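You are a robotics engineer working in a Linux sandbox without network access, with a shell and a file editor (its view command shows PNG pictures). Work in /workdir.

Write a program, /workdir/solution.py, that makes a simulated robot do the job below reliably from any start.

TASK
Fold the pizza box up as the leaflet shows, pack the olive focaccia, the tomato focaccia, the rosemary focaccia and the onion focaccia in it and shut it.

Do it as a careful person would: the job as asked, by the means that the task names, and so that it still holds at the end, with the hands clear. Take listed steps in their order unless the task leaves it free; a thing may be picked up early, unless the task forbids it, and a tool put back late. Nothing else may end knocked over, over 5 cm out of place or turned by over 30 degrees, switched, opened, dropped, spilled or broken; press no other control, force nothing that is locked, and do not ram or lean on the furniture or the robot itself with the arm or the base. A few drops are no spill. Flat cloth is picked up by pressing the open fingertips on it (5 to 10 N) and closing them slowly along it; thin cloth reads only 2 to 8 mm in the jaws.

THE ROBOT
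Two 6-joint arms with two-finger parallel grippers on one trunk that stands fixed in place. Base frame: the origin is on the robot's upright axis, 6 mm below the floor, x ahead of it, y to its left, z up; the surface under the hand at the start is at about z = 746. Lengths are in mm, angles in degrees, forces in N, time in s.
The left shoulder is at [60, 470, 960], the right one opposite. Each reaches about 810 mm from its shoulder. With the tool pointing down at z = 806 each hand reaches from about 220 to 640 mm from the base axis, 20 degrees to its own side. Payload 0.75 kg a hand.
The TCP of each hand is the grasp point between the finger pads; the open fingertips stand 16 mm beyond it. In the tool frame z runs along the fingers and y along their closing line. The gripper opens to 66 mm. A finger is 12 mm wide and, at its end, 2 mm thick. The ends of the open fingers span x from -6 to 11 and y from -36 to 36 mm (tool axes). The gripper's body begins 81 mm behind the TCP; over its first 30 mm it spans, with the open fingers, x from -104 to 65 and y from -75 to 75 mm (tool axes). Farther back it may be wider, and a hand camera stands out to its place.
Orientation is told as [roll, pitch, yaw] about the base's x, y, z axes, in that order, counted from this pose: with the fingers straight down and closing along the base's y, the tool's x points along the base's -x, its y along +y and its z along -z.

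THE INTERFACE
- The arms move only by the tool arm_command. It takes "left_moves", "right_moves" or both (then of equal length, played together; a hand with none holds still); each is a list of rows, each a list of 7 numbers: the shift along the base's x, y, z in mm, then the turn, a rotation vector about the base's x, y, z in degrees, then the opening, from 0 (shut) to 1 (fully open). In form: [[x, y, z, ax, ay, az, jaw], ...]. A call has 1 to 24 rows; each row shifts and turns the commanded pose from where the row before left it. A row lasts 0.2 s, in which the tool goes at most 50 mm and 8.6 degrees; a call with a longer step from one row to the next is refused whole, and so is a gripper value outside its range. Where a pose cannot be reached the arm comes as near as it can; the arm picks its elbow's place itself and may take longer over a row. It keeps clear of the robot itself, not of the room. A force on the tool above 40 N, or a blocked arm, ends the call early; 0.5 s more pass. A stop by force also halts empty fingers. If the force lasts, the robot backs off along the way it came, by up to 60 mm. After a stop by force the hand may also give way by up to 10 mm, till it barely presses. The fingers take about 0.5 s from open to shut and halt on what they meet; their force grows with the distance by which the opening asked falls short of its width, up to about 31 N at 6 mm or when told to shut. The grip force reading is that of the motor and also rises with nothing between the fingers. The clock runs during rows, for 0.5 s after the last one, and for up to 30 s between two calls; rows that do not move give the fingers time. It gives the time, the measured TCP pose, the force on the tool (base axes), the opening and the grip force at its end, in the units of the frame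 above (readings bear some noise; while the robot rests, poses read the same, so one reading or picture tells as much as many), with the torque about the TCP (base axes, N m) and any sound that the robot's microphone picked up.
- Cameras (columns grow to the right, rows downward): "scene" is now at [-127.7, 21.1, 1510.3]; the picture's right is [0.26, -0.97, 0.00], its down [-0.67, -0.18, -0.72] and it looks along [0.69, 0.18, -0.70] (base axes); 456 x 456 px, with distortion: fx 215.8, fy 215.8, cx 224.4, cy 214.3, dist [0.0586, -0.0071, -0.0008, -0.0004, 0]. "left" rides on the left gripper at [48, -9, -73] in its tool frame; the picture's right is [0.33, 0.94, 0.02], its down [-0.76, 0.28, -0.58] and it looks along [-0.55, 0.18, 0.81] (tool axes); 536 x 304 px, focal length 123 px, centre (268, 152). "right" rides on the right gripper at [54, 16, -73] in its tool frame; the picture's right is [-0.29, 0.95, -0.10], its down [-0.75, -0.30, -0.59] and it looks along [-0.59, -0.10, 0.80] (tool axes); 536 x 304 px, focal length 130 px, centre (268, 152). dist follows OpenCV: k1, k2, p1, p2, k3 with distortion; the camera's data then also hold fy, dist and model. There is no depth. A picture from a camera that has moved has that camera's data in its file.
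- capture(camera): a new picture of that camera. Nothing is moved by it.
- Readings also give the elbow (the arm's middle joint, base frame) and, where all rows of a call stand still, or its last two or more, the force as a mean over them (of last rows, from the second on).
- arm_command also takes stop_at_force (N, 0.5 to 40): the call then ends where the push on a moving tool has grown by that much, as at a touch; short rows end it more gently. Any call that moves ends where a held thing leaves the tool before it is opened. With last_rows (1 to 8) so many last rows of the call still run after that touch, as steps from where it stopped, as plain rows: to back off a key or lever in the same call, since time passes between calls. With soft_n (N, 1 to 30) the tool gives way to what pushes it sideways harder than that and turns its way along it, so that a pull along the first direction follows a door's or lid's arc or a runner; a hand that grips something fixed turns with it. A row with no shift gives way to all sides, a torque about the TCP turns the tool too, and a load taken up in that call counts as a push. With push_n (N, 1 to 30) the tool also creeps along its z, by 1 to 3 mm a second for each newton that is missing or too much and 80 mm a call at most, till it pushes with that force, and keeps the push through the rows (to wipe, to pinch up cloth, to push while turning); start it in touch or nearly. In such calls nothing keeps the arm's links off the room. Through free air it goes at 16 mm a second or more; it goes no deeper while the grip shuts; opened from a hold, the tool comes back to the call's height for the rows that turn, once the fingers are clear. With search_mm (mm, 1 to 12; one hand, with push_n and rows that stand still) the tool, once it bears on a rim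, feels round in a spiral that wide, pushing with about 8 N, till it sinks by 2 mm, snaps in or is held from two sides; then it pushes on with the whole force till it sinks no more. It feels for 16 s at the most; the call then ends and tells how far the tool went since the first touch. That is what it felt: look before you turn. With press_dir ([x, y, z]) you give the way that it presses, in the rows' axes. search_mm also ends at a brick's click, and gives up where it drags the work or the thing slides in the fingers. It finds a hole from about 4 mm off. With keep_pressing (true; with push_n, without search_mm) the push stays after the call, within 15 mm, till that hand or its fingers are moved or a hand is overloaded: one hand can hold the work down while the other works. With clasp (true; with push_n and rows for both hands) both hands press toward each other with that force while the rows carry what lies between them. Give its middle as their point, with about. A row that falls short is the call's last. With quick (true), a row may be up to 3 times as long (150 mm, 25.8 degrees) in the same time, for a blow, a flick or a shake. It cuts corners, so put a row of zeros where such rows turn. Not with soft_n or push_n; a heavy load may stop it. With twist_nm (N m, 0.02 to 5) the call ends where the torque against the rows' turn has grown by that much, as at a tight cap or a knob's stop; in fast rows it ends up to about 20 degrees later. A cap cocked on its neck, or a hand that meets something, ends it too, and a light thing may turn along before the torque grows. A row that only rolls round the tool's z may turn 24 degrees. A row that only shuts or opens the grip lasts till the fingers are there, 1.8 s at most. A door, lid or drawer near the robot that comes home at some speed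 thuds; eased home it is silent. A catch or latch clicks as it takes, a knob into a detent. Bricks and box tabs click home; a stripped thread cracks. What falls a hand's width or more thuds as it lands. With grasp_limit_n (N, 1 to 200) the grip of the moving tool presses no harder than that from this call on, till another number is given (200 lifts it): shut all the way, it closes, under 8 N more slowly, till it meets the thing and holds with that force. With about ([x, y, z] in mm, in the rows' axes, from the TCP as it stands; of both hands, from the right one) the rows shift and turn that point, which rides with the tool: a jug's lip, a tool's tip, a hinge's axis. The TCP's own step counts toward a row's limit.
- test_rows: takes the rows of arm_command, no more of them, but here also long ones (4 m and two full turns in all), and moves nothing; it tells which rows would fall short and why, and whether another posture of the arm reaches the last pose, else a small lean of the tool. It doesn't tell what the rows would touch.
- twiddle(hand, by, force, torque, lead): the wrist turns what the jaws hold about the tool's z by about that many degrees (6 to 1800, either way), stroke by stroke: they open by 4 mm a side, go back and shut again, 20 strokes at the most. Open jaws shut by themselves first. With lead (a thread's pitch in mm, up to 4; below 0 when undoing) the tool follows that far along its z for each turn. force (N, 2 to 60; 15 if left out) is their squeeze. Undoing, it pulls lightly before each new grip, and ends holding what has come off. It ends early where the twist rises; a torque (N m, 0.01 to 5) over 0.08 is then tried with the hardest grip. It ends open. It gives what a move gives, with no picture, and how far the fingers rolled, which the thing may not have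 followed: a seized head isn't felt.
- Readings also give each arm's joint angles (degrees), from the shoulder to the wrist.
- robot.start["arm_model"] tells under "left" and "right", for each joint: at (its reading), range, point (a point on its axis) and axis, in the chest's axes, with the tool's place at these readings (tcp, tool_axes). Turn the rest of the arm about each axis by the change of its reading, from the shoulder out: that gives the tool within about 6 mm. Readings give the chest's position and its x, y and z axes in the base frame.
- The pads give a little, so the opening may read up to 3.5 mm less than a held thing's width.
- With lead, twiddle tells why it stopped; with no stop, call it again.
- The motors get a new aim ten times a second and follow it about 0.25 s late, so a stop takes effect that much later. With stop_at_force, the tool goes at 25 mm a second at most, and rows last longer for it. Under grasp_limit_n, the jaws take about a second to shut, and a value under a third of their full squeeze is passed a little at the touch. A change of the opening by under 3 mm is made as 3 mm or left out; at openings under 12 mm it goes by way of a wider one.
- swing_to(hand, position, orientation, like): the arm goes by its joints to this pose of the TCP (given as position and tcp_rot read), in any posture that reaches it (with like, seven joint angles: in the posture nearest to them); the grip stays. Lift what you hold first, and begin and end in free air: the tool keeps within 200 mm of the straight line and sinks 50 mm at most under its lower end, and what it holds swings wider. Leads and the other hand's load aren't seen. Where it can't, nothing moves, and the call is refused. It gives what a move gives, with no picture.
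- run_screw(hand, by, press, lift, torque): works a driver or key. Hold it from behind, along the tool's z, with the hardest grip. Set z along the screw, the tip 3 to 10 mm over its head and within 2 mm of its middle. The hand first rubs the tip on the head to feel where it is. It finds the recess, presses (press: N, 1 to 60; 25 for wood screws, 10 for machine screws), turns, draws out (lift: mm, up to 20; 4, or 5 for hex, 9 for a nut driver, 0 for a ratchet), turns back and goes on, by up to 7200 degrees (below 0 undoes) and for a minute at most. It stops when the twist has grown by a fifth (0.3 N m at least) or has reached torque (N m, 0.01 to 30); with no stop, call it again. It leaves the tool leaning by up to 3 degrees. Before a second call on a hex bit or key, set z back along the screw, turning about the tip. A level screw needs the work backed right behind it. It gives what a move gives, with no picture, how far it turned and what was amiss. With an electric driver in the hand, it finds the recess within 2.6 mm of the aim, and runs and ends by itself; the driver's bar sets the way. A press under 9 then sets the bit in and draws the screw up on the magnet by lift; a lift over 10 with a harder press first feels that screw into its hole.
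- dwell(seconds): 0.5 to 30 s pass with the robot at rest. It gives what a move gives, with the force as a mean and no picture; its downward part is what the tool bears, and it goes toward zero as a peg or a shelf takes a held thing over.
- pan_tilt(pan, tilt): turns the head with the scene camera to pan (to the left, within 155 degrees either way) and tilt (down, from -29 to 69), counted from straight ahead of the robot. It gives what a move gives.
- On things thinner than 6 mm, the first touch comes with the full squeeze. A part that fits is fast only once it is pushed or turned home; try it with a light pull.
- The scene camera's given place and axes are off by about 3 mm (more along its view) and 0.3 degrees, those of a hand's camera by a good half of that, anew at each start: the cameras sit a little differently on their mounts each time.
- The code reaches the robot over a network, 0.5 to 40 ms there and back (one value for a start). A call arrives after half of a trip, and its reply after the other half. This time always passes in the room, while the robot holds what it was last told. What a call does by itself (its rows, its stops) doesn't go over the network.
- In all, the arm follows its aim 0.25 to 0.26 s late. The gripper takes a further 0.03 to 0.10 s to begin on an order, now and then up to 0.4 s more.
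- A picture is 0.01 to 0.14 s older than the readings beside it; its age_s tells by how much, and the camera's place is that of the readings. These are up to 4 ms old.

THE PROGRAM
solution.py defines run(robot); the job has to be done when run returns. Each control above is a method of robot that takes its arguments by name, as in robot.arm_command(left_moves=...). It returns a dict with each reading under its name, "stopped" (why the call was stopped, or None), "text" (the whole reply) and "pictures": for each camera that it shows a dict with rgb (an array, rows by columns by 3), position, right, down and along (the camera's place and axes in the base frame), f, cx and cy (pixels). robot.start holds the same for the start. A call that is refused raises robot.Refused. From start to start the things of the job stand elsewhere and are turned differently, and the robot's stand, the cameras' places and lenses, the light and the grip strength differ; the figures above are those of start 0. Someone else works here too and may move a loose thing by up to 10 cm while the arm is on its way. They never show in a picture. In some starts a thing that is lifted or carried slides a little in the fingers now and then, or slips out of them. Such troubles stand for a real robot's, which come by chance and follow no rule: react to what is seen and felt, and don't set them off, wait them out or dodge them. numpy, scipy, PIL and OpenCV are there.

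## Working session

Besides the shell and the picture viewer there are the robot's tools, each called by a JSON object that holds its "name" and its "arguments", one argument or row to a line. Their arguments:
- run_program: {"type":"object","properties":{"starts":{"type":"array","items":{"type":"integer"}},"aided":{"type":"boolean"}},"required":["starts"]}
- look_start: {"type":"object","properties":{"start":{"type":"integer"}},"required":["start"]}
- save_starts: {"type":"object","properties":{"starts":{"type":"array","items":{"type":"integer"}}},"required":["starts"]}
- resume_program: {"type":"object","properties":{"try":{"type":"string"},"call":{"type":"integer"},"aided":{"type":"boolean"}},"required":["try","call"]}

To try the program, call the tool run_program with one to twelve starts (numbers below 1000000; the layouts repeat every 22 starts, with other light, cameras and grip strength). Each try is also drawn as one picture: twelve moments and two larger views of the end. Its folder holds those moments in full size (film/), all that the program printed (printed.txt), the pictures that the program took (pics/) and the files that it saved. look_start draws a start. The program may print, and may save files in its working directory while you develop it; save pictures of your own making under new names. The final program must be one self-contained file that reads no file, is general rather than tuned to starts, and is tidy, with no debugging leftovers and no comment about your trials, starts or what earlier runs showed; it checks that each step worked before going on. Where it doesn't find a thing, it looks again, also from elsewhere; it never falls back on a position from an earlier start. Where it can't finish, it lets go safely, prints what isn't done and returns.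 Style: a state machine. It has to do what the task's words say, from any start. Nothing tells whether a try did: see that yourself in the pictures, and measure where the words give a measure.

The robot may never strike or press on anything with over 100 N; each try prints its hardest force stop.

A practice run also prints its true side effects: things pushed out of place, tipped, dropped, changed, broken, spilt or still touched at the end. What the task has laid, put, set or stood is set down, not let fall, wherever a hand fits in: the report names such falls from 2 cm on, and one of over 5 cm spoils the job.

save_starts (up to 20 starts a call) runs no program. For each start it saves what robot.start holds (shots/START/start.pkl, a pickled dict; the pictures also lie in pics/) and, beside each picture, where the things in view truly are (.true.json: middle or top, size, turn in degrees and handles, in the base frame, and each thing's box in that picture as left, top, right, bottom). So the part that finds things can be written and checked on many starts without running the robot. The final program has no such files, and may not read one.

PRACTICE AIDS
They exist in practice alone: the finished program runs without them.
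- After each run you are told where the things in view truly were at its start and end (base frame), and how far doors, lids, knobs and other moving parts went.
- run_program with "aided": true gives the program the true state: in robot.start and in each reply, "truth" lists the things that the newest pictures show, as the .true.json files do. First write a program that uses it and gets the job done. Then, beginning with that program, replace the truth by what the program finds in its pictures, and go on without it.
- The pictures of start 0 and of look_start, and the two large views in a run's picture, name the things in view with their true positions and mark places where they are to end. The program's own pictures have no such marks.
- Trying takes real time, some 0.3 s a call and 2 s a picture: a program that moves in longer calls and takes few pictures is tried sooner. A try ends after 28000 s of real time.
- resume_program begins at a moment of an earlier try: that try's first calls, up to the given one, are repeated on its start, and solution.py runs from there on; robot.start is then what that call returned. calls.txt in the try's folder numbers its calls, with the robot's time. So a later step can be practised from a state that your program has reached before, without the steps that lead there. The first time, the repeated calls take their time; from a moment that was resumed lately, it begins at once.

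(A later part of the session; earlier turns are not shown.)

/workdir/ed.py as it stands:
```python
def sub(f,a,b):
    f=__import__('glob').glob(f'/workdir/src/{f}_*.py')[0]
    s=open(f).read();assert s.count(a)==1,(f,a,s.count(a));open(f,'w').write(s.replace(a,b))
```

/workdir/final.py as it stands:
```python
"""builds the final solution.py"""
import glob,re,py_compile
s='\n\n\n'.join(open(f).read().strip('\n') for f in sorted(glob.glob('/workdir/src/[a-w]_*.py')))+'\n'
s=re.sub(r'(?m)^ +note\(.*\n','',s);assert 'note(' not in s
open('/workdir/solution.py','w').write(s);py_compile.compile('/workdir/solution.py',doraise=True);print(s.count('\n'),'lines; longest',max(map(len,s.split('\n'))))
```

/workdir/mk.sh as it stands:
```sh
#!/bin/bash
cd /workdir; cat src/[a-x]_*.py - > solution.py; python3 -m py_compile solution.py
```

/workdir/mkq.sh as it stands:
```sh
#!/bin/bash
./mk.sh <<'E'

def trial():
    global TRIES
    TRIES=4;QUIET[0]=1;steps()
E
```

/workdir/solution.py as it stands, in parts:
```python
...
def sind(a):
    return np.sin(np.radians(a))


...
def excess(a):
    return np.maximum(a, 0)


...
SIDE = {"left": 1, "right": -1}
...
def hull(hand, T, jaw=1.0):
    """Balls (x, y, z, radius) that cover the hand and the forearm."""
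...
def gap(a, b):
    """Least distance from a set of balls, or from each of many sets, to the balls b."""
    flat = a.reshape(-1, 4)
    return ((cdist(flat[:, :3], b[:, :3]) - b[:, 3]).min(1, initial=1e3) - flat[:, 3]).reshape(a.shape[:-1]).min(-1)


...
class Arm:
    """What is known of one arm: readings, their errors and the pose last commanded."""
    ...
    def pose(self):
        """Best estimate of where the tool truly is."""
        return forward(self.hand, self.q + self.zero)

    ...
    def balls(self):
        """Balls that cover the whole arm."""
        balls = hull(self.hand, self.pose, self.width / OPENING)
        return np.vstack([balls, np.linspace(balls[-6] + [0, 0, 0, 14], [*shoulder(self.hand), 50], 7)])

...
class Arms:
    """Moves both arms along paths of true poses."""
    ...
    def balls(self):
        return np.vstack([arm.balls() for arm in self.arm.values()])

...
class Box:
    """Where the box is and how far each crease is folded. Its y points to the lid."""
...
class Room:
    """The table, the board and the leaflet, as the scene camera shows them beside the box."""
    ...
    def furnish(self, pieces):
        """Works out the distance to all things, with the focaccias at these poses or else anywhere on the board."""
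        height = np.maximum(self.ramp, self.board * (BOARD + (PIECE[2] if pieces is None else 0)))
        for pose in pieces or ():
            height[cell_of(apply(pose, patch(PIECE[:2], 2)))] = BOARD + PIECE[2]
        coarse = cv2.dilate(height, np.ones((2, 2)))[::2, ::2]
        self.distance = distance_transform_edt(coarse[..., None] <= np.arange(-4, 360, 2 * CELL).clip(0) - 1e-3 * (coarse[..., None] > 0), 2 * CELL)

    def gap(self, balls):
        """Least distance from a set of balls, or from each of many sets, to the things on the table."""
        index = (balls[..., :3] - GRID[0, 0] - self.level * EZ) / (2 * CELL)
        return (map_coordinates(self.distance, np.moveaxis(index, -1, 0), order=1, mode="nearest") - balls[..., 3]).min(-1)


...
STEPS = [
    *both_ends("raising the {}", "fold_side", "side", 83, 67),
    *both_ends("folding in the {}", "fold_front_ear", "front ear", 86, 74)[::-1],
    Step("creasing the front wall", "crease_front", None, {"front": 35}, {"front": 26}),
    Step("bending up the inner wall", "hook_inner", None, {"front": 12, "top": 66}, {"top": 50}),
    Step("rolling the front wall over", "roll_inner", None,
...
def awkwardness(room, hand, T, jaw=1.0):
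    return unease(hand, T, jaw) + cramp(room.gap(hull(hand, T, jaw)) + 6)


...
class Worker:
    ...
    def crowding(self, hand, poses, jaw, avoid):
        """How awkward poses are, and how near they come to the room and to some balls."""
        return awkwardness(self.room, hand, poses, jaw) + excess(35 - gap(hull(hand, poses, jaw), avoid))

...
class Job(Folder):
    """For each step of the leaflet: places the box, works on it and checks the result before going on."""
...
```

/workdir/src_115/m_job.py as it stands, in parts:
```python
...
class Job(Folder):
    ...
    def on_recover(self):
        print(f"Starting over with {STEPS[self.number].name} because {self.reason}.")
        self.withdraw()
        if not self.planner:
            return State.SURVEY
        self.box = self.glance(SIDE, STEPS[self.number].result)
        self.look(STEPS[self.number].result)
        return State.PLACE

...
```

{"name": "resume_program", "arguments": {
  "try": "117_start147",
  "call": 150,
  "aided": true
}}

```text
start 147: the program ran to its end; ended at 524 s after 111 calls; force stops 1, the hardest at 44 N; side effects: focaccia box front is still touched; picture: runs/122_start147/film.png
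truly, at the start (base frame, mm): pizza box middle [296.0, 197.0, 745.0], turned -7.0 degrees; olive focaccia middle [396.0, -267.0, 766.0], turned 127.0 degrees; pizza box inside top [296.0, 198.0, 746.0], turned -7.0 degrees; tomato focaccia middle [295.0, -203.0, 766.0], turned -88.0 degrees; rosemary focaccia middle [412.0, -183.0, 766.0], turned 86.0 degrees; onion focaccia middle [305.0, -288.0, 766.0], turned -2.0 degrees; serving board middle [349.0, -233.0, 749.0], turned 92.0 degrees; pizza box front wall middle [283.0, 91.0, 745.0], turned to -0.0 degrees (shut 90.0, open 0.0); pizza box right front ear middle [407.0, 75.0, 745.0], turned to -0.0 degrees (shut 90.0, open 0.0); pizza box wall top middle [280.0, 64.0, 745.0], turned to -0.0 degrees (shut 90.0, open 0.0); pizza box inner wall middle [276.0, 38.0, 745.0], turned to -0.0 degrees (shut 90.0, open 0.0); pizza box right side middle [420.0, 181.0, 745.0], turned to 0.0 degrees (shut 90.0, open 0.0); pizza box left front ear middle [158.0, 105.0, 745.0], turned to -0.0 degrees (shut 90.0, open 0.0); pizza box left side middle [171.0, 212.0, 745.0], turned to 0.0 degrees (shut 90.0, open 0.0); pizza box right back ear middle [433.0, 286.0, 745.0], turned to 0.0 degrees (shut 90.0, open 0.0); pizza box back wall middle [308.0, 302.0, 745.0], turned to -0.0 degrees (shut 90.0, open 0.0)
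truly, at the end (base frame, mm): pizza box middle [415.0, 239.0, 745.0], turned -5.0 degrees; olive focaccia middle [396.0, -267.0, 766.0], turned 127.0 degrees; pizza box inside top [415.0, 241.0, 746.0], turned -5.0 degrees; tomato focaccia middle [295.0, -203.0, 766.0], turned -88.0 degrees; rosemary focaccia middle [412.0, -183.0, 766.0], turned 86.0 degrees; onion focaccia middle [305.0, -288.0, 766.0], turned -2.0 degrees; pizza box wall top middle [403.0, 106.0, 745.0], turned to 0.5 degrees (shut 90.0, open 0.0); pizza box front wall middle [406.0, 134.0, 745.0], turned to -0.0 degrees (shut 90.0, open 0.0); pizza box inner wall middle [401.0, 80.0, 745.0], turned to -0.0 degrees (shut 90.0, open 0.0); pizza box right front ear middle [510.0, 123.0, 769.0], turned to -0.3 degrees (shut 90.0, open 0.0); pizza box left front ear middle [281.0, 143.0, 745.0], turned to 0.3 degrees (shut 90.0, open 0.0); pizza box right side middle [519.0, 230.0, 769.0], turned to 82.3 degrees (shut 90.0, open 0.0); pizza box left side middle [290.0, 250.0, 745.0], turned to 0.0 degrees (shut 90.0, open 0.0); pizza box left back ear middle [299.0, 355.0, 745.0], turned to 0.1 degrees (shut 90.0, open 0.0); pizza box back wall middle [424.0, 344.0, 745.0], turned to -0.0 degrees (shut 90.0, open 0.0); pizza box left lid wing middle [318.0, 458.0, 745.0], turned to 0.1 degrees (shut 90.0, open 0.0)
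truly, parts that move: pizza box front wall turns from 90 (shut) to 0 (open) degrees: -0 at the start, -0.1 to 0.2 on the way, -0 at the end; pizza box right front ear turns from 90 (shut) to 0 (open) degrees: -0 at the start, -0.3 to -0 on the way, -0.3 at the end; pizza box wall top turns from 90 (shut) to 0 (open) degrees: -0 at the start, -0 to 0.5 on the way, 0.5 at the end; pizza box inner wall turns from 90 (shut) to 0 (open) degrees: -0 at the start, -0 to -0 on the way, -0 at the end; pizza box right side turns from 90 (shut) to 0 (open) degrees: 0 at the start, 0 to 82.5 on the way, 82.3 at the end; pizza box left front ear turns from 90 (shut) to 0 (open) degrees: -0 at the start, -0 to 0.3 on the way, 0.3 at the end; pizza box left side turns from 90 (shut) to 0 (open) degrees: 0 at the start, 0 to 0 on the way, 0 at the end; pizza box right back ear turns from 90 (shut) to 0 (open) degrees: 0 at the start, 0 to 0 on the way, 0 at the end
yaw60 lean49 side-41
#167 F29 max30 dz-0.2 stuck=False [414 237]y-5
yaw30 lean49 side-22
#181 F29 max29 dz-0.3 stuck=False [413 234]y-5
yaw0 lean49 side0
#194 F29 max28 dz-0.5 stuck=False [414 236]y-5
yaw-30 lean49 side22
#209 F29 max27 dz-0.0 stuck=False [414 236]y-5
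yaw-60 lean49 side41
#223 F29 max33 dz-0.2 stuck=False [414 236]y-5
yaw-60 lean44 side37
#235 F29 max35 dz-0.1 stuck=False [414 238]y-5
yaw-90 lean40 side40
#249 F29 max31 dz0.0 stuck=False [415 239]y-5
yaw-75 lean46 side44
T stopped in row 3 (right hand): the force on the tool passed
```

```bash
cd /workdir && python3 - <<'E'
from ed import sub
sub('j','''class Folder(Worker):''','''def digging(R):
    """Cost of pressing with the shut fingers tilted so far sideways that the lower tip digs into the card and sticks."""
    return 3000 * excess(abs(R[..., 2, 1]) - sind(38))


class Folder(Worker):''')
sub('j','''            costs += self.crowding(hand, poses, 0, avoid).max(0) + 2 * excess(14 - gap(hull(hand, poses[0], 0), walls)) + 3 * rank
''','''            costs += self.crowding(hand, poses, 0, avoid).max(0) + 2 * excess(14 - gap(hull(hand, poses[0], 0), walls))
            costs += digging(R) + 3 * rank
''')
sub('j','''        return poses[(costs + self.crowding("left", poses, 0, avoid)).argmin()]''','''        return poses[(costs + digging(R) + self.crowding("left", poses, 0, avoid)).argmin()]''')
E
./mkq.sh
cat > hp.py <<'E'
import glob,pickle,zlib,sys,numpy as np
import solution as s
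from solution import *
class Stop(Exception): pass
def load(m):
    J=Job.__new__(Job);J.arms=Arms.__new__(Arms);J.arms.arm={}
    for h in SIDE: a=Arm.__new__(Arm);a.__dict__.update(m['arms'][h]);J.arms.arm[h]=a
    J.arms.heard_click=False;J.box=Box(*m['box']);J.__dict__.update(m['job']);J.room=Room.__new__(Room);J.room.__dict__.update(m['room']);J.room.furnish(J.room.pieces);return J
dig=s.digging
for f in sorted(glob.glob('runs/10[146]*/log.pkl')+glob.glob('runs/117*/log.pkl')+glob.glob('runs/09*/log.pkl')):
    M=pickle.load(open(f,'rb'))['marks'];last={}
    for n,m in M.items():
        m=pickle.loads(zlib.decompress(m));last[m['job']['number']]=m
    t=''
    for k in (0,1,2,3,4,6):
        if k not in last: continue
        try: J=load(last[k])
        except Exception as e: break
        res=[]
        for d in (lambda R:0,dig):
            s.digging=d;got={}
            cr=J.crowding
            def crowd(hand,poses,jaw,avoid): got['avoid']=avoid;return Job.crowding(J,hand,poses,jaw,avoid)
            J.crowding=crowd
            def hold(hand,pose,force):
                w=J.box.balls();w=w[w[:,2]>J.box.pose[2,3]+12]
                res.append((abs(np.degrees(np.arcsin(pose[2,1]))),np.degrees(np.arccos(-pose[2,2])),float(awkwardness(J.room,hand,pose,0)),float(gap(hull(hand,pose,0),got['avoid'])),min(99,float(gap(hull(hand,pose,0),w)))));raise Stop
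            J.hold=hold
            try: getattr(J,STEPS[k].skill)(STEPS[k].part)
            except Stop: pass
        if res[0][0]>38: t+=f' {k}:'+'->'.join(' '.join(f'{v:.0f}' for v in r) for r in res)+';'
    if len(last)>2: print(f[5:-8],t)
E
python3 hp.py
```

```text
090_start32 
090_start35 
090_start40  1:39 44 0 49 23->3 44 0 61 27;
090_start41 
090_start45 
090_start71 
091_start32 
101_start110 
101_start111 
101_start113 
101_start114 
101_start118 
101_start227 
104_start110 
104_start113 
104_start121 
104_start122 
104_start123 
104_start124 
104_start125  1:44 44 6 36 91->37 44 6 35 90;
104_start126 
117_start144 
117_start145 
117_start147  1:44 44 6 36 91->37 44 6 34 90;
```

```bash
cd /workdir && for f in $(grep -l "slipped off the" runs/0[89]*/detail.txt runs/1*/detail.txt); do echo "== $f"; grep -B14 "TROUBLE the finger slipped off" $f | grep -E "landed l|glide|edge|pry|TROUBLE" | sed -E 's/ w6[0-9]//; s/ l\[[^]]*\]//' | cut -c1-90; done | tail -120; grep -h "reached" runs/0[89]*/detail.txt runs/1*/detail.txt | wc -l
```

```text
#67 landed off[1 2 3] F[1 0 4] dz=0.4 [340 210]y5
#68 glide 12.0 5.9 off[0 0 1] F[-0 -0 -1] [340 210]y5
#69 glide 8.6 2.1 off[-0 1 -1] F[3 -3 -1] [340 210]y5
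#70 glide 5.3 1.8 off[-1 -0 0] F[4 -3 -2] [340 210]y5
#71 glide 3.6 1.2 off[-0 -0 0] F[4 -4 -2] [340 210]y5
#72 glide 1.6 0.4 off[1 0 -1] F[3 -2 -2] [340 210]y5
#73 glide 0.8 1.9 off[4 1 1] F[6 -3 -2] [340 210]y5
#74 edge 1.1 off[-1 1 1] F[10 6 5] crease=[102 -44 -1] [340 209]y5
#75 pry 8 -1,2 off[-1 1 1] F[19 -0 -3] [339 209]y5 fs=9
#76 pry 20 -44,11 off[-45 -26 -4] F[1 -3 -1] [344 207]y6 fs=0
#77 TROUBLE the finger slipped off the far side [347 206]y6
== runs/083_start59/detail.txt
#68 landed off[1 1 2] F[-3 1 16] w0 dz=-2.4 [297 200]y-7
#97 landed off[1 0 6] F[-2 2 8] dz=-1.0 [305 173]y-1
#98 glide 11.4 4.2 off[-1 -0 -1] F[-1 -1 -2] [305 173]y-1
#99 glide 8.5 1.9 off[-0 0 -0] F[5 -4 -1] [305 173]y-1
#100 glide 5.9 0.4 off[-1 -0 -1] F[4 -3 -1] [305 173]y-1
#101 glide 4.1 0.4 off[0 -1 -0] F[4 -5 -2] [305 173]y-1
#102 glide 1.6 1.4 off[1 1 0] F[5 -3 -2] [305 173]y-1
#103 glide -0.1 3.1 off[3 2 2] F[5 -3 -1] [305 173]y-1
#104 edge 2.8 off[-16 -8 3] F[4 4 9] crease=[86 -54 -3] [305 173]y-1
#105 pry 8 -38,2 off[-37 -18 -3] F[5 -1 2] [305 173]y-1
#106 TROUBLE the finger slipped off the far side [305 173]y-1
== runs/084_start36/detail.txt
#164 landed off[2 -0 5] F[-2 3 8] dz=-2.0 [423 78]y3
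#165 glide 11.8 5.7 off[0 0 1] F[2 -3 -2] [423 78]y3
#166 glide 7.3 4.2 off[2 -1 2] F[-1 4 1] [423 78]y3
#167 glide 6.6 1.7 off[-0 -1 0] F[-1 3 1] [423 78]y3
#168 glide 4.6 0.9 off[-1 -1 -0] F[-1 3 1] [423 78]y3
#169 glide 1.1 0.6 off[-0 -0 -0] F[-2 2 1] [423 78]y3
#170 glide -0.5 0.3 off[-2 0 -0] F[-2 5 3] [423 78]y3
#171 edge 0.2 off[1 1 0] F[-14 -1 2] crease=[-100 -44 -4] [423 78]y3
#172 pry 8 -1,-3 off[1 4 -5] F[-16 -3 -3] [425 80]y2 ns=4
#173 pry 20 -1,-1 off[-0 4 -5] F[-20 2 -1] [426 80]y2 ns=19
#174 pry 35 -28,28 off[37 15 4] F[-4 -2 0] [426 80]y2 ns=92
#175 TROUBLE the finger slipped off the near side [426 80]y2
== runs/085_start66/detail.txt
#75 landed off[1 1 5] F[-4 2 6] dz=-1.9 [388 270]y-14
#76 glide 13.1 5.8 off[1 -0 1] F[-1 1 -1] [388 270]y-14
#77 glide 9.2 0.3 off[0 1 -2] F[5 -2 -2] [388 270]y-14
#78 glide 6.8 0.3 off[0 2 -1] F[5 -2 -2] [388 270]y-14
#79 glide 3.5 1.2 off[-1 1 0] F[6 -1 -2] [388 270]y-14
#80 glide 1.5 0.9 off[0 0 0] F[7 -2 -2] [388 270]y-14
#81 glide 1.0 2.2 off[3 0 1] F[9 -2 -2] [388 270]y-14 fs=2
#82 edge 1.2 off[-0 0 1] F[13 1 2] crease=[102 -45 -3] [388 270]y-14 fs=-0
#83 pry 8 -0,4 off[-0 0 2] F[19 -0 -1] [388 270]y-14 fs=11
#84 pry 20 -30,-3 off[-27 -18 -10] F[3 -1 -2] [387 270]y-14 fs=0
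#85 TROUBLE the finger slipped off the far side [387 270]y-14
#148 landed off[1 -1 5] F[-2 3 8] dz=-2.2 [308 230]y-1
#149 glide 12.9 7.1 off[1 -3 2] F[1 -1 -2] [308 230]y-1
#150 glide 10.1 4.4 off[1 -1 2] F[4 -2 -2] [308 230]y-1
#151 glide 5.9 1.1 off[-1 1 -0] F[4 -2 -2] [308 230]y-1
#152 glide 4.7 0.9 off[1 -0 -0] F[4 -2 -1] [308 230]y-1
#153 glide 2.8 2.7 off[2 1 2] F[5 -2 -1] [308 230]y-1
#154 glide 0.7 2.8 off[3 1 2] F[4 -2 0] [308 230]y-1
#155 edge 3.0 off[-3 0 3] F[7 6 12] crease=[99 -45 -4] [308 230]y-1
#156 pry 8 -27,0 off[-27 -12 -3] F[5 1 4] [308 230]y-1
#157 TROUBLE the finger slipped off the far side [308 230]y-1
#187 landed off[-0 -0 5] F[-3 3 8] dz=-2.2 [313 237]y-1
#188 glide 11.1 5.7 off[-1 -2 1] F[-1 1 -2] [313 237]y-1
#189 glide 8.9 3.7 off[-0 -0 1] F[3 -1 -1] [313 237]y-1
#190 glide 6.7 0.9 off[0 1 -0] F[5 -2 -2] [313 237]y-1
#191 glide 3.8 0.3 off[-0 0 -1] F[4 -3 -2] [313 237]y-1
#192 glide 2.9 2.0 off[2 1 1] F[5 -2 -1] [313 237]y-1
#193 glide 2.5 2.4 off[5 3 1] F[8 -2 -1] [313 237]y-1
#194 edge 2.9 off[-6 -1 3] F[5 7 11] crease=[96 -46 -4] [313 237]y-1
#195 pry 8 -29,1 off[-28 -14 -3] F[4 -1 2] [316 236]y-1
#196 TROUBLE the finger slipped off the far side [317 236]y-1
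== runs/090_start32/detail.txt
#161 landed off[-0 -1 5] F[-3 5 10] dz=-1.5 [422 92]y-3
#162 glide 10.9 6.1 off[1 -1 1] F[2 -3 -1] [422 92]y-3
#163 glide 8.5 4.7 off[1 -0 2] F[-2 2 0] [422 92]y-3
#164 glide 5.9 1.6 off[1 -0 0] F[-2 3 1] [422 92]y-3
#165 glide 3.7 0.7 off[-0 -1 -0] F[-2 2 1] [422 92]y-3
#166 glide -3.1 1.5 off[7 1 2] F[-5 0 1] [422 92]y-3
#167 glide -3.5 1.2 off[0 1 1] F[-14 4 4] [422 92]y-3
#168 edge 0.9 off[0 1 1] F[-20 4 5] crease=[-98 -44 -3] [422 92]y-3
#169 pry 8 -0,-2 off[-0 1 -4] F[-16 -4 -2] [423 92]y-4 ns=4
#170 pry 20 -1,-3 off[-1 4 -6] F[-19 1 -2] [425 92]y-5 ns=15
#171 pry 35 -43,35 off[53 33 2] F[1 1 -2] [423 93]y-5 ns=7
#172 TROUBLE the finger slipped off the near side [423 93]y-5
#204 landed off[2 -2 6] F[-2 4 8] dz=-1.3 [425 90]y-4
#205 glide 12.2 3.3 off[-0 -0 -2] F[0 -3 -1] [425 90]y-4
#206 glide 8.2 2.4 off[1 -1 -0] F[-2 4 2] [425 90]y-4
#207 glide 6.3 1.1 off[0 -1 -0] F[-1 3 0] [425 90]y-4
#208 glide 3.8 0.3 off[-0 -2 -0] F[-2 3 0] [425 90]y-4
#209 glide -4.2 0.4 off[8 1 1] F[-6 -0 1] [425 90]y-4
#210 glide -4.4 0.2 off[0 1 0] F[-10 4 2] [425 90]y-4
#211 edge 0.2 off[0 2 0] F[-17 1 2] crease=[-97 -43 -3] [425 90]y-4
#212 pry 8 -2,4 off[2 1 2] F[-14 -3 -1] [426 90]y-5 ns=20
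#213 pry 20 -2,1 off[3 3 1] F[-18 3 1] [427 91]y-5 ns=28
#214 pry 35 -22,21 off[31 15 6] F[-5 -0 -1] [428 92]y-6 ns=79
#215 TROUBLE the finger slipped off the near side [428 92]y-6
== runs/090_start35/detail.txt
#165 landed off[-0 3 7] F[-4 9 20] dz=-0.3 [430 144]y6
#166 glide 13.4 4.2 off[-1 1 -1] F[1 -3 -2] [430 144]y6
#167 glide 7.4 4.6 off[2 -1 2] F[-1 2 2] [430 144]y6
#168 glide 7.0 0.4 off[-0 1 -1] F[-1 2 2] [430 144]y6
#169 glide 2.1 2.0 off[1 -2 1] F[-1 3 1] [430 144]y6
#170 glide -4.9 2.0 off[7 1 2] F[-5 2 0] [430 144]y6
#171 glide -5.4 1.1 off[0 0 1] F[-10 4 2] [430 144]y6
#172 edge 0.9 off[0 0 1] F[-19 5 4] crease=[-96 -45 -2] [430 144]y6
#173 pry 8 -0,-1 off[-0 1 -3] F[-17 1 -3] [430 144]y6 ns=6
#174 pry 20 -1,0 off[0 2 -2] F[-19 1 -1] [432 145]y6 ns=19
#175 pry 35 -40,30 off[48 22 1] F[-0 -0 -2] [432 145]y6 ns=4
#176 TROUBLE the finger slipped off the near side [432 145]y6
== runs/117_start144/detail.txt
#93 landed off[1 -0 5] F[-2 4 8] dz=-1.8 [329 199]y-1
#94 glide 10.8 5.0 off[-1 -2 -0] F[1 0 -2] [329 199]y-1
#95 glide 8.7 2.3 off[-0 -1 -0] F[4 -3 -2] [329 199]y-1
#96 glide 7.6 1.5 off[1 -1 -0] F[5 -2 -1] [329 199]y-1
#97 glide 6.4 3.3 off[3 0 2] F[4 -2 -2] [329 199]y-1
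#98 glide 5.0 2.8 off[-1 -0 3] F[1 5 7] [329 199]y-1
#99 glide 3.7 3.1 off[-1 -1 3] F[7 -1 5] [329 199]y-1
#100 glide -4.6 3.0 off[-8 -5 3] F[6 1 4] [329 199]y-1
#101 glide -16.8 3.0 off[-12 -10 3] F[7 0 5] [329 199]y-1
#102 glide -33.2 3.1 off[-16 -13 4] F[7 -1 5] [329 199]y-1
#103 edge 2.8 off[-22 -15 3] F[8 -1 6] crease=[47 -61 -3] [329 199]y-1
#104 pry 8 -34,1 off[-34 -15 -3] F[5 -1 2] [329 199]y-1
#105 TROUBLE the finger slipped off the far side [329 199]y-0
103
```

```bash
cd /workdir && cat runs/092*/printed.txt runs/105*/printed.txt runs/115*/printed.txt | sed 's/Starting over with //' | sort | uniq -c | sort -rn | cut -c1-170
```

```text
     33 The box is folded, holds the four focaccias and is shut.
     12 raising the near side because the finger slipped off the near side.
      9 packing the focaccias because the focaccia is not between the fingers.
      9 folding in the far wing because the far wing did not fold flat.
      5 packing the focaccias because a focaccia was not found.
      4 folding in the near front ear because the box was not recognised.
      2 packing the focaccias because a focaccia is no longer where it was.
      1 rolling the front wall over because stopped in row 3 (right hand): the force on the tool passed its limit at 41 N (the readings are from after the stop); the comm
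      1 raising the far side because stopped in row 3 (right hand): the arm was blocked (hand on something outside); the commanded pose is now the measured one.
      1 folding in the near front ear because the left hand missed the card.
      1 creasing the front wall because the front is folded by only 14 degrees.
      1 creasing the front wall because stopped in row 7 (left hand): the held thing left the tool; the commanded pose is now the measured one.
      1 Stopped because the box was not recognised. Not done: folding in the near front ear, folding in the far front ear, creasing the front wall, bending up the inner w
      1 Stopped because a focaccia was not found. Not done: packing the focaccias, shutting the lid.
```

```bash
cd /workdir && python3 final.py && python3 -m py_compile solution.py && cp solution.py final_123.py && cp -r src src_123 && diff final_115.py solution.py
```

```text
2041 lines; longest 148
1434a1435,1439
> def digging(R):
>     """Cost of pressing with the shut fingers tilted so far sideways that the lower tip digs into the card and sticks."""
>     return 3000 * excess(abs(R[..., 2, 1]) - sind(38))
> 
> 
1459c1464,1465
<             costs += self.crowding(hand, poses, 0, avoid).max(0) + 2 * excess(14 - gap(hull(hand, poses[0], 0), walls)) + 3 * rank
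---
>             costs += self.crowding(hand, poses, 0, avoid).max(0) + 2 * excess(14 - gap(hull(hand, poses[0], 0), walls))
>             costs += digging(R) + 3 * rank
1471c1477
<         return poses[(costs + self.crowding("left", poses, 0, avoid)).argmin()]
---
>         return poses[(costs + digging(R) + self.crowding("left", poses, 0, avoid)).argmin()]
```

{"name": "run_program", "arguments": {
  "starts": [151,152,153,154,155,156,157,158,159,160,161,169]
}}

```text
start 151: the program ran to its end; ended at 1565 s after 786 calls; force stops 0; side effects: none; picture: runs/123_start151/film.png
truly, at the start (base frame, mm): pizza box middle [335.0, 177.0, 749.0], turned -4.0 degrees; olive focaccia middle [460.0, -281.0, 771.0], turned 31.0 degrees; pizza box inside top [335.0, 179.0, 751.0], turned -4.0 degrees; tomato focaccia middle [435.0, -188.0, 771.0], turned 46.0 degrees; rosemary focaccia middle [351.0, -283.0, 771.0], turned -12.0 degrees; onion focaccia middle [352.0, -193.0, 771.0], turned 7.0 degrees; pizza box wall top middle [325.0, 45.0, 749.0], turned to -0.0 degrees (shut 90.0, open 0.0); pizza box front wall middle [327.0, 72.0, 749.0], turned to -0.0 degrees (shut 90.0, open 0.0); pizza box inner wall middle [323.0, 18.0, 749.0], turned to -0.0 degrees (shut 90.0, open 0.0); pizza box right front ear middle [452.0, 61.0, 749.0], turned to -0.0 degrees (shut 90.0, open 0.0); serving board middle [400.0, -246.0, 754.0], turned -172.0 degrees; pizza box left front ear middle [202.0, 80.0, 749.0], turned to -0.0 degrees (shut 90.0, open 0.0); pizza box right side middle [460.0, 168.0, 749.0], turned to 0.0 degrees (shut 90.0, open 0.0); pizza box left side middle [209.0, 187.0, 749.0], turned to 0.0 degrees (shut 90.0, open 0.0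); pizza box back wall middle [343.0, 283.0, 749.0], turned to -0.0 degrees (shut 90.0, open 0.0); pizza box right back ear middle [468.0, 273.0, 749.0], turned to 0.0 degrees (shut 90.0, open 0.0)
truly, at the end (base frame, mm): pizza box middle [375.0, 3.0, 749.0], turned 2.0 degrees; pizza box wall top middle [377.0, -76.0, 797.0], turned to 91.0 degrees (shut 90.0, open 0.0); pizza box front wall middle [377.0, -79.0, 773.0], turned to 89.4 degrees (shut 90.0, open 0.0); pizza box lid flap middle [377.0, -67.0, 776.0], turned to 86.8 degrees (shut 90.0, open 0.0); pizza box inner wall middle [377.0, -72.0, 773.0], turned to 88.2 degrees (shut 90.0, open 0.0); pizza box lid middle [375.0, 10.0, 797.0], turned to 92.8 degrees (shut 90.0, open 0.0); pizza box left lid wing middle [281.0, 4.0, 778.0], turned to 99.6 degrees (shut 90.0, open 0.0); pizza box left side middle [274.0, 0.0, 773.0], turned to 91.2 degrees (shut 90.0, open 0.0); serving board middle [396.0, -242.0, 754.0], turned -171.0 degrees; pizza box back wall middle [372.0, 85.0, 773.0], turned to 87.5 degrees (shut 90.0, open 0.0); pizza box right side middle [476.0, 6.0, 773.0], turned to 89.6 degrees (shut 90.0, open 0.0); leaflet middle [674.0, 103.0, 880.0], turned -76.0 degrees
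truly, parts that move: pizza box wall top turns from 90 (shut) to 0 (open) degrees: -0 at the start, -0 to 120.8 on the way, 91 at the end; pizza box front wall turns from 90 (shut) to 0 (open) degrees: -0 at the start, -0.1 to 91.8 on the way, 89.4 at the end; pizza box inner wall turns from 90 (shut) to 0 (open) degrees: -0 at the start, -0 to 109 on the way, 88.2 at the end; pizza box right front ear turns from 90 (shut) to 0 (open) degrees: -0 at the start, -9 to 152 on the way, 89.6 at the end; pizza box left front ear turns from 90 (shut) to 0 (open) degrees: -0 at the start, -19.2 to 153.1 on the way, 89.6 at the end; pizza box right side turns from 90 (shut) to 0 (open) degrees: 0 at the start, 0 to 140.4 on the way, 89.6 at the end; pizza box left side turns from 90 (shut) to 0 (open) degrees: 0 at the start, 0 to 144.9 on the way, 91.2 at the end; pizza box back wall turns from 90 (shut) to 0 (open) degrees: -0 at the start, -1.4 to 90.7 on the way, 87.5 at the end
Starting over with raising the near side because the finger slipped off the near side.
Starting over with raising the near side because the finger slipped off the near side.
The box is folded, holds the four focaccias and is shut.

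start 152: the program ran to its end; ended at 1425 s after 740 calls; force stops 0; side effects: none; picture: runs/123_start152/film.png
truly, at the start (base frame, mm): pizza box middle [388.0, 48.0, 737.0], turned -1.0 degrees; olive focaccia middle [295.0, -323.0, 758.0], turned -96.0 degrees; pizza box inside top [388.0, 49.0, 738.0], turned -1.0 degrees; tomato focaccia middle [346.0, -236.0, 758.0], turned -102.0 degrees; rosemary focaccia middle [368.0, -342.0, 758.0], turned 90.0 degrees; onion focaccia middle [452.0, -270.0, 758.0], turned -172.0 degrees; pizza box left front ear middle [260.0, -57.0, 737.0], turned to -0.0 degrees (shut 90.0, open 0.0); pizza box left side middle [262.0, 50.0, 737.0], turned to 0.0 degrees (shut 90.0, open 0.0); pizza box front wall middle [386.0, -58.0, 737.0], turned to -0.0 degrees (shut 90.0, open 0.0); pizza box wall top middle [385.0, -85.0, 737.0], turned to -0.0 degrees (shut 90.0, open 0.0); pizza box inner wall middle [385.0, -112.0, 737.0], turned to -0.0 degrees (shut 90.0, open 0.0); pizza box left back ear middle [264.0, 155.0, 737.0], turned to 0.0 degrees (shut 90.0, open 0.0); pizza box back wall middle [390.0, 153.0, 737.0], turned to -0.0 degrees (shut 90.0, open 0.0); serving board middle [365.0, -292.0, 742.0], turned -119.0 degrees; pizza box right front ear middle [511.0, -62.0, 737.0], turned to -0.0 degrees (shut 90.0, open 0.0); pizza box right side middle [513.0, 45.0, 737.0], turned to 0.0 degrees (shut 90.0, open 0.0)
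truly, at the end (base frame, mm): pizza box middle [395.0, 19.0, 737.0], turned -8.0 degrees; pizza box wall top middle [385.0, -59.0, 785.0], turned to 89.7 degrees (shut 90.0, open 0.0); pizza box lid flap middle [386.0, -51.0, 765.0], turned to 87.1 degrees (shut 90.0, open 0.0); pizza box front wall middle [384.0, -62.0, 761.0], turned to 89.4 degrees (shut 90.0, open 0.0); pizza box inner wall middle [385.0, -55.0, 761.0], turned to 89.4 degrees (shut 90.0, open 0.0); pizza box lid middle [396.0, 26.0, 785.0], turned to 92.5 degrees (shut 90.0, open 0.0); pizza box left lid wing middle [303.0, 35.0, 767.0], turned to 101.4 degrees (shut 90.0, open 0.0); pizza box left side middle [295.0, 33.0, 761.0], turned to 90.9 degrees (shut 90.0, open 0.0); pizza box back wall middle [406.0, 101.0, 761.0], turned to 87.5 degrees (shut 90.0, open 0.0); pizza box right side middle [496.0, 6.0, 761.0], turned to 89.5 degrees (shut 90.0, open 0.0); serving board middle [365.0, -292.0, 742.0], turned -119.0 degrees
truly, parts that move: pizza box left front ear turns from 90 (shut) to 0 (open) degrees: -0 at the start, -27.8 to 152.3 on the way, 89.6 at the end; pizza box left side turns from 90 (shut) to 0 (open) degrees: 0 at the start, 0 to 148.2 on the way, 90.9 at the end; pizza box front wall turns from 90 (shut) to 0 (open) degrees: -0 at the start, -0 to 91 on the way, 89.4 at the end; pizza box wall top turns from 90 (shut) to 0 (open) degrees: -0 at the start, -0 to 116.5 on the way, 89.7 at the end; pizza box inner wall turns from 90 (shut) to 0 (open) degrees: -0 at the start, -0 to 109 on the way, 89.4 at the end; pizza box left back ear turns from 90 (shut) to 0 (open) degrees: 0 at the start, -27.8 to 168.1 on the way, 90.7 at the end; pizza box back wall turns from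 90 (shut) to 0 (open) degrees: -0 at the start, -1.4 to 90.8 on the way, 87.5 at the end; pizza box right front ear turns from 90 (shut) to 0 (open) degrees: -0 at the start, -10.7 to 146.3 on the way, 89.6 at the end
Starting over with raising the near side because the finger slipped off the near side.
Starting over with raising the near side because the finger slipped off the near side.
The box is folded, holds the four focaccias and is shut.

start 153: the program ran to its end; ended at 1337 s after 701 calls; force stops 0; side effects: none; picture: runs/123_start153/film.png
truly, at the start (base frame, mm): pizza box middle [362.0, 92.0, 750.0], turned 25.0 degrees; olive focaccia middle [476.0, -354.0, 770.0], turned 71.0 degrees; pizza box inside top [361.0, 94.0, 751.0], turned 25.0 degrees; tomato focaccia middle [543.0, -282.0, 770.0], turned -81.0 degrees; rosemary focaccia middle [481.0, -219.0, 770.0], turned -15.0 degrees; onion focaccia middle [401.0, -275.0, 770.0], turned 47.0 degrees; pizza box front wall middle [407.0, -3.0, 750.0], turned to -0.0 degrees (shut 90.0, open 0.0); pizza box wall top middle [419.0, -28.0, 750.0], turned to -0.0 degrees (shut 90.0, open 0.0); pizza box left front ear middle [294.0, -58.0, 750.0], turned to -0.0 degrees (shut 90.0, open 0.0); pizza box inner wall middle [430.0, -52.0, 750.0], turned to 0.0 degrees (shut 90.0, open 0.0); pizza box left side middle [248.0, 39.0, 750.0], turned to 0.0 degrees (shut 90.0, open 0.0); pizza box right front ear middle [521.0, 49.0, 750.0], turned to -0.0 degrees (shut 90.0, open 0.0); pizza box back wall middle [317.0, 188.0, 750.0], turned to -0.0 degrees (shut 90.0, open 0.0); pizza box right side middle [476.0, 146.0, 750.0], turned to 0.0 degrees (shut 90.0, open 0.0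); pizza box left back ear middle [204.0, 134.0, 750.0], turned to 0.0 degrees (shut 90.0, open 0.0); serving board middle [480.0, -288.0, 754.0], turned 48.0 degrees
truly, at the end (base frame, mm): pizza box middle [385.0, 33.0, 750.0], turned -1.0 degrees; pizza box wall top middle [384.0, -46.0, 798.0], turned to 89.3 degrees (shut 90.0, open 0.0); pizza box front wall middle [383.0, -49.0, 774.0], turned to 89.4 degrees (shut 90.0, open 0.0); pizza box inner wall middle [384.0, -42.0, 774.0], turned to 89.9 degrees (shut 90.0, open 0.0); pizza box lid flap middle [384.0, -37.0, 774.0], turned to 85.8 degrees (shut 90.0, open 0.0); pizza box lid middle [385.0, 40.0, 796.0], turned to 93.9 degrees (shut 90.0, open 0.0); pizza box left lid wing middle [292.0, 39.0, 778.0], turned to 101.0 degrees (shut 90.0, open 0.0); pizza box left side middle [284.0, 35.0, 774.0], turned to 89.6 degrees (shut 90.0, open 0.0); pizza box left back ear middle [312.0, 113.0, 774.0], turned to 89.4 degrees (shut 90.0, open 0.0); pizza box back wall middle [387.0, 115.0, 774.0], turned to 87.5 degrees (shut 90.0, open 0.0); pizza box right side middle [487.0, 31.0, 774.0], turned to 89.6 degrees (shut 90.0, open 0.0); serving board middle [480.0, -288.0, 754.0], turned 48.0 degrees; leaflet middle [712.0, 22.0, 881.0], turned -90.0 degrees
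truly, parts that move: pizza box front wall turns from 90 (shut) to 0 (open) degrees: -0 at the start, -0 to 90.8 on the way, 89.4 at the end; pizza box wall top turns from 90 (shut) to 0 (open) degrees: -0 at the start, -0 to 119.4 on the way, 89.3 at the end; pizza box left front ear turns from 90 (shut) to 0 (open) degrees: -0 at the start, -28.5 to 147.8 on the way, 89.6 at the end; pizza box inner wall turns from 90 (shut) to 0 (open) degrees: 0 at the start, 0 to 108.9 on the way, 89.9 at the end; pizza box left side turns from 90 (shut) to 0 (open) degrees: 0 at the start, 0 to 148.6 on the way, 89.6 at the end; pizza box right front ear turns from 90 (shut) to 0 (open) degrees: -0 at the start, -16.7 to 144.8 on the way, 89.6 at the end; pizza box back wall turns from 90 (shut) to 0 (open) degrees: -0 at the start, -1.3 to 90.7 on the way, 87.5 at the end; pizza box right side turns from 90 (shut) to 0 (open) degrees: 0 at the start, 0 to 143.8 on the way, 89.6 at the end
Starting over with folding in the far wing because the far wing did not fold flat.
Starting over with packing the focaccias because a focaccia is no longer where it was.
The box is folded, holds the four focaccias and is shut.

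start 154: the program ran to its end; ended at 1792 s after 893 calls; force stops 0; side effects: focaccia box hangs over the edge; picture: runs/123_start154/film.png
truly, at the start (base frame, mm): pizza box middle [386.0, 265.0, 748.0], turned -14.0 degrees; olive focaccia middle [342.0, -114.0, 770.0], turned -11.0 degrees; pizza box inside top [387.0, 267.0, 749.0], turned -14.0 degrees; tomato focaccia middle [394.0, -64.0, 770.0], turned 48.0 degrees; rosemary focaccia middle [465.0, -84.0, 770.0], turned -84.0 degrees; onion focaccia middle [404.0, -181.0, 770.0], turned -129.0 degrees; pizza box front wall middle [361.0, 163.0, 748.0], turned to -0.0 degrees (shut 90.0, open 0.0); pizza box wall top middle [354.0, 136.0, 748.0], turned to -0.0 degrees (shut 90.0, open 0.0); pizza box inner wall middle [348.0, 110.0, 748.0], turned to -0.0 degrees (shut 90.0, open 0.0); pizza box left front ear middle [239.0, 191.0, 748.0], turned to -0.0 degrees (shut 90.0, open 0.0); pizza box right front ear middle [483.0, 131.0, 748.0], turned to -0.0 degrees (shut 90.0, open 0.0); pizza box left side middle [264.0, 295.0, 748.0], turned to 0.0 degrees (shut 90.0, open 0.0); pizza box right side middle [508.0, 235.0, 748.0], turned to 0.0 degrees (shut 90.0, open 0.0); pizza box back wall middle [412.0, 368.0, 748.0], turned to -0.0 degrees (shut 90.0, open 0.0); pizza box left back ear middle [290.0, 397.0, 748.0], turned to 0.0 degrees (shut 90.0, open 0.0); serving board middle [404.0, -99.0, 753.0], turned 144.0 degrees
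truly, at the end (base frame, mm): pizza box middle [306.0, 112.0, 748.0], turned 0.0 degrees; olive focaccia middle [342.0, 152.0, 760.0], turned 90.0 degrees; pizza box inside top [305.0, 114.0, 749.0], turned 0.0 degrees; tomato focaccia middle [268.0, 151.0, 760.0], turned 92.0 degrees; rosemary focaccia middle [344.0, 84.0, 760.0], turned -91.0 degrees; onion focaccia middle [269.0, 80.0, 760.0], turned -88.0 degrees; pizza box lid flap middle [305.0, 374.0, 852.0], turned to 69.3 degrees (shut 90.0, open 0.0); pizza box lid middle [305.0, 306.0, 801.0], turned to -1.3 degrees (shut 90.0, open 0.0); pizza box left lid wing middle [211.0, 301.0, 818.0], turned to 101.0 degrees (shut 90.0, open 0.0); pizza box right lid wing middle [399.0, 302.0, 819.0], turned to 98.3 degrees (shut 90.0, open 0.0); pizza box back wall middle [305.0, 215.0, 758.0], turned to 25.9 degrees (shut 90.0, open 0.0); pizza box right back ear middle [380.0, 190.0, 772.0], turned to 90.8 degrees (shut 90.0, open 0.0); pizza box left back ear middle [230.0, 187.0, 772.0], turned to 95.1 degrees (shut 90.0, open 0.0); pizza box left side middle [204.0, 111.0, 772.0], turned to 89.2 degrees (shut 90.0, open 0.0); pizza box right side middle [407.0, 112.0, 772.0], turned to 89.1 degrees (shut 90.0, open 0.0); serving board middle [404.0, -99.0, 753.0], turned 144.0 degrees
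truly, parts that move: pizza box front wall turns from 90 (shut) to 0 (open) degrees: -0 at the start, -0.1 to 91.3 on the way, 89.4 at the end; pizza box wall top turns from 90 (shut) to 0 (open) degrees: -0 at the start, -0 to 122.6 on the way, 89.5 at the end; pizza box inner wall turns from 90 (shut) to 0 (open) degrees: -0 at the start, -0 to 108 on the way, 89.6 at the end; pizza box left front ear turns from 90 (shut) to 0 (open) degrees: -0 at the start, -30.5 to 146.8 on the way, 89.6 at the end; pizza box right front ear turns from 90 (shut) to 0 (open) degrees: -0 at the start, -8.6 to 148 on the way, 89.6 at the end; pizza box left side turns from 90 (shut) to 0 (open) degrees: 0 at the start, 0 to 149.1 on the way, 89.2 at the end; pizza box right side turns from 90 (shut) to 0 (open) degrees: 0 at the start, 0 to 140.2 on the way, 89.1 at the end; pizza box back wall turns from 90 (shut) to 0 (open) degrees: -0 at the start, -1.7 to 90.6 on the way, 25.9 at the end
Starting over with folding in the far wing because the far wing did not fold flat.
Starting over with packing the focaccias because the box was not recognised.
Starting over with packing the focaccias because the box was not recognised.
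Starting over with packing the focaccias because the box was not recognised.
Starting over with packing the focaccias because the box was not recognised.
Starting over with packing the focaccias because the box was not recognised.
Starting over with packing the focaccias because the box was not recognised.
Stopped because the box was not recognised. Not done: packing the focaccias, shutting the lid.

start 155: the program ran to its end; ended at 1463 s after 721 calls; force stops 0; side effects: none; picture: runs/123_start155/film.png
truly, at the start (base frame, mm): pizza box middle [328.0, 178.0, 740.0], turned -3.0 degrees; olive focaccia middle [541.0, -68.0, 762.0], turned 117.0 degrees; pizza box inside top [329.0, 180.0, 742.0], turned -3.0 degrees; tomato focaccia middle [457.0, -201.0, 762.0], turned 95.0 degrees; rosemary focaccia middle [576.0, -172.0, 762.0], turned 74.0 degrees; onion focaccia middle [447.0, -108.0, 762.0], turned -21.0 degrees; serving board middle [504.0, -144.0, 745.0], turned -65.0 degrees; pizza box inner wall middle [320.0, 19.0, 740.0], turned to -0.0 degrees (shut 90.0, open 0.0); pizza box wall top middle [321.0, 45.0, 740.0], turned to -0.0 degrees (shut 90.0, open 0.0); pizza box right front ear middle [448.0, 64.0, 740.0], turned to -0.0 degrees (shut 90.0, open 0.0); pizza box front wall middle [323.0, 73.0, 740.0], turned to -0.0 degrees (shut 90.0, open 0.0); pizza box left side middle [203.0, 185.0, 740.0], turned to 0.0 degrees (shut 90.0, open 0.0); pizza box right side middle [454.0, 171.0, 740.0], turned to 0.0 degrees (shut 90.0, open 0.0); pizza box back wall middle [334.0, 284.0, 740.0], turned to -0.0 degrees (shut 90.0, open 0.0); pizza box left front ear middle [197.0, 78.0, 740.0], turned to -0.0 degrees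 (shut 90.0, open 0.0); pizza box left back ear middle [209.0, 290.0, 740.0], turned to 0.0 degrees (shut 90.0, open 0.0)
truly, at the end (base frame, mm): pizza box middle [384.0, 60.0, 740.0], turned -3.0 degrees; pizza box wall top middle [380.0, -18.0, 788.0], turned to 88.0 degrees (shut 90.0, open 0.0); pizza box front wall middle [380.0, -21.0, 764.0], turned to 89.4 degrees (shut 90.0, open 0.0); pizza box inner wall middle [380.0, -14.0, 765.0], turned to 91.1 degrees (shut 90.0, open 0.0); pizza box lid flap middle [380.0, -10.0, 766.0], turned to 86.1 degrees (shut 90.0, open 0.0); pizza box left lid wing middle [290.0, 69.0, 769.0], turned to 100.8 degrees (shut 90.0, open 0.0); pizza box lid middle [384.0, 67.0, 787.0], turned to 93.6 degrees (shut 90.0, open 0.0); pizza box left side middle [282.0, 65.0, 764.0], turned to 89.6 degrees (shut 90.0, open 0.0); pizza box left back ear middle [313.0, 142.0, 764.0], turned to 89.4 degrees (shut 90.0, open 0.0); pizza box back wall middle [387.0, 143.0, 764.0], turned to 87.5 degrees (shut 90.0, open 0.0); pizza box right side middle [485.0, 56.0, 764.0], turned to 89.6 degrees (shut 90.0, open 0.0); serving board middle [503.0, -144.0, 745.0], turned -65.0 degrees; leaflet middle [655.0, 289.0, 871.0], turned -85.0 degrees
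truly, parts that move: pizza box inner wall turns from 90 (shut) to 0 (open) degrees: -0 at the start, -0 to 107.9 on the way, 91.1 at the end; pizza box wall top turns from 90 (shut) to 0 (open) degrees: -0 at the start, -0 to 112.5 on the way, 88 at the end; pizza box right front ear turns from 90 (shut) to 0 (open) degrees: -0 at the start, -12.2 to 151.3 on the way, 89.6 at the end; pizza box front wall turns from 90 (shut) to 0 (open) degrees: -0 at the start, -0 to 90.5 on the way, 89.4 at the end; pizza box left side turns from 90 (shut) to 0 (open) degrees: 0 at the start, 0 to 147.3 on the way, 89.6 at the end; pizza box right side turns from 90 (shut) to 0 (open) degrees: 0 at the start, 0 to 141.9 on the way, 89.6 at the end; pizza box back wall turns from 90 (shut) to 0 (open) degrees: -0 at the start, -1.6 to 90.7 on the way, 87.5 at the end; pizza box left front ear turns from 90 (shut) to 0 (open) degrees: -0 at the start, -25.5 to 155.3 on the way, 89.6 at the end
The box is folded, holds the four focaccias and is shut.

start 156: the program ran to its end; ended at 1438 s after 734 calls; force stops 0; side effects: none; picture: runs/123_start156/film.png
truly, at the start (base frame, mm): pizza box middle [349.0, 39.0, 732.0], turned -9.0 degrees; olive focaccia middle [582.0, -261.0, 754.0], turned 118.0 degrees; pizza box inside top [349.0, 41.0, 734.0], turned -9.0 degrees; tomato focaccia middle [548.0, -138.0, 754.0], turned -117.0 degrees; rosemary focaccia middle [505.0, -203.0, 754.0], turned -36.0 degrees; onion focaccia middle [615.0, -192.0, 754.0], turned 158.0 degrees; pizza box left side middle [225.0, 58.0, 732.0], turned to 0.0 degrees (shut 90.0, open 0.0); pizza box front wall middle [333.0, -66.0, 732.0], turned to -0.0 degrees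 (shut 90.0, open 0.0); pizza box left front ear middle [209.0, -48.0, 732.0], turned to -0.0 degrees (shut 90.0, open 0.0); pizza box wall top middle [329.0, -93.0, 732.0], turned to -0.0 degrees (shut 90.0, open 0.0); pizza box back wall middle [365.0, 144.0, 732.0], turned to -0.0 degrees (shut 90.0, open 0.0); pizza box left back ear middle [241.0, 162.0, 732.0], turned to 0.0 degrees (shut 90.0, open 0.0); pizza box inner wall middle [325.0, -119.0, 732.0], turned to -0.0 degrees (shut 90.0, open 0.0); pizza box right side middle [473.0, 20.0, 732.0], turned to 0.0 degrees (shut 90.0, open 0.0); serving board middle [566.0, -195.0, 737.0], turned -31.0 degrees; pizza box right front ear middle [457.0, -86.0, 732.0], turned to -0.0 degrees (shut 90.0, open 0.0)
truly, at the end (base frame, mm): pizza box middle [388.0, 22.0, 732.0], turned -4.0 degrees; pizza box wall top middle [382.0, -56.0, 781.0], turned to 89.7 degrees (shut 90.0, open 0.0); pizza box lid flap middle [383.0, -48.0, 761.0], turned to 87.1 degrees (shut 90.0, open 0.0); pizza box front wall middle [382.0, -60.0, 757.0], turned to 89.4 degrees (shut 90.0, open 0.0); pizza box inner wall middle [383.0, -52.0, 757.0], turned to 89.5 degrees (shut 90.0, open 0.0); pizza box left lid wing middle [295.0, 33.0, 762.0], turned to 99.8 degrees (shut 90.0, open 0.0); pizza box lid middle [389.0, 29.0, 781.0], turned to 92.5 degrees (shut 90.0, open 0.0); pizza box left side middle [287.0, 30.0, 757.0], turned to 89.5 degrees (shut 90.0, open 0.0); pizza box back wall middle [395.0, 105.0, 757.0], turned to 87.4 degrees (shut 90.0, open 0.0); pizza box right side middle [490.0, 14.0, 757.0], turned to 89.5 degrees (shut 90.0, open 0.0); serving board middle [566.0, -195.0, 737.0], turned -31.0 degrees; leaflet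 middle [718.0, 218.0, 864.0], turned -85.0 degrees
truly, parts that move: pizza box left side turns from 90 (shut) to 0 (open) degrees: 0 at the start, 0 to 148.3 on the way, 89.5 at the end; pizza box front wall turns from 90 (shut) to 0 (open) degrees: -0 at the start, -0 to 91.4 on the way, 89.4 at the end; pizza box left front ear turns from 90 (shut) to 0 (open) degrees: -0 at the start, -27.8 to 147.6 on the way, 89.6 at the end; pizza box wall top turns from 90 (shut) to 0 (open) degrees: -0 at the start, -0 to 120.4 on the way, 89.7 at the end; pizza box back wall turns from 90 (shut) to 0 (open) degrees: -0 at the start, -1.5 to 90.7 on the way, 87.4 at the end; pizza box left back ear turns from 90 (shut) to 0 (open) degrees: 0 at the start, -27.8 to 165.8 on the way, 89.8 at the end; pizza box inner wall turns from 90 (shut) to 0 (open) degrees: -0 at the start, -0 to 108.4 on the way, 89.5 at the end; pizza box right side turns from 90 (shut) to 0 (open) degrees: 0 at the start, 0 to 143.6 on the way, 89.5 at the end
Starting over with creasing the front wall because stopped in row 8 (left hand): the held thing left the tool; the commanded pose is now the measured one.
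Starting over with folding in the far wing because the far wing did not fold flat.
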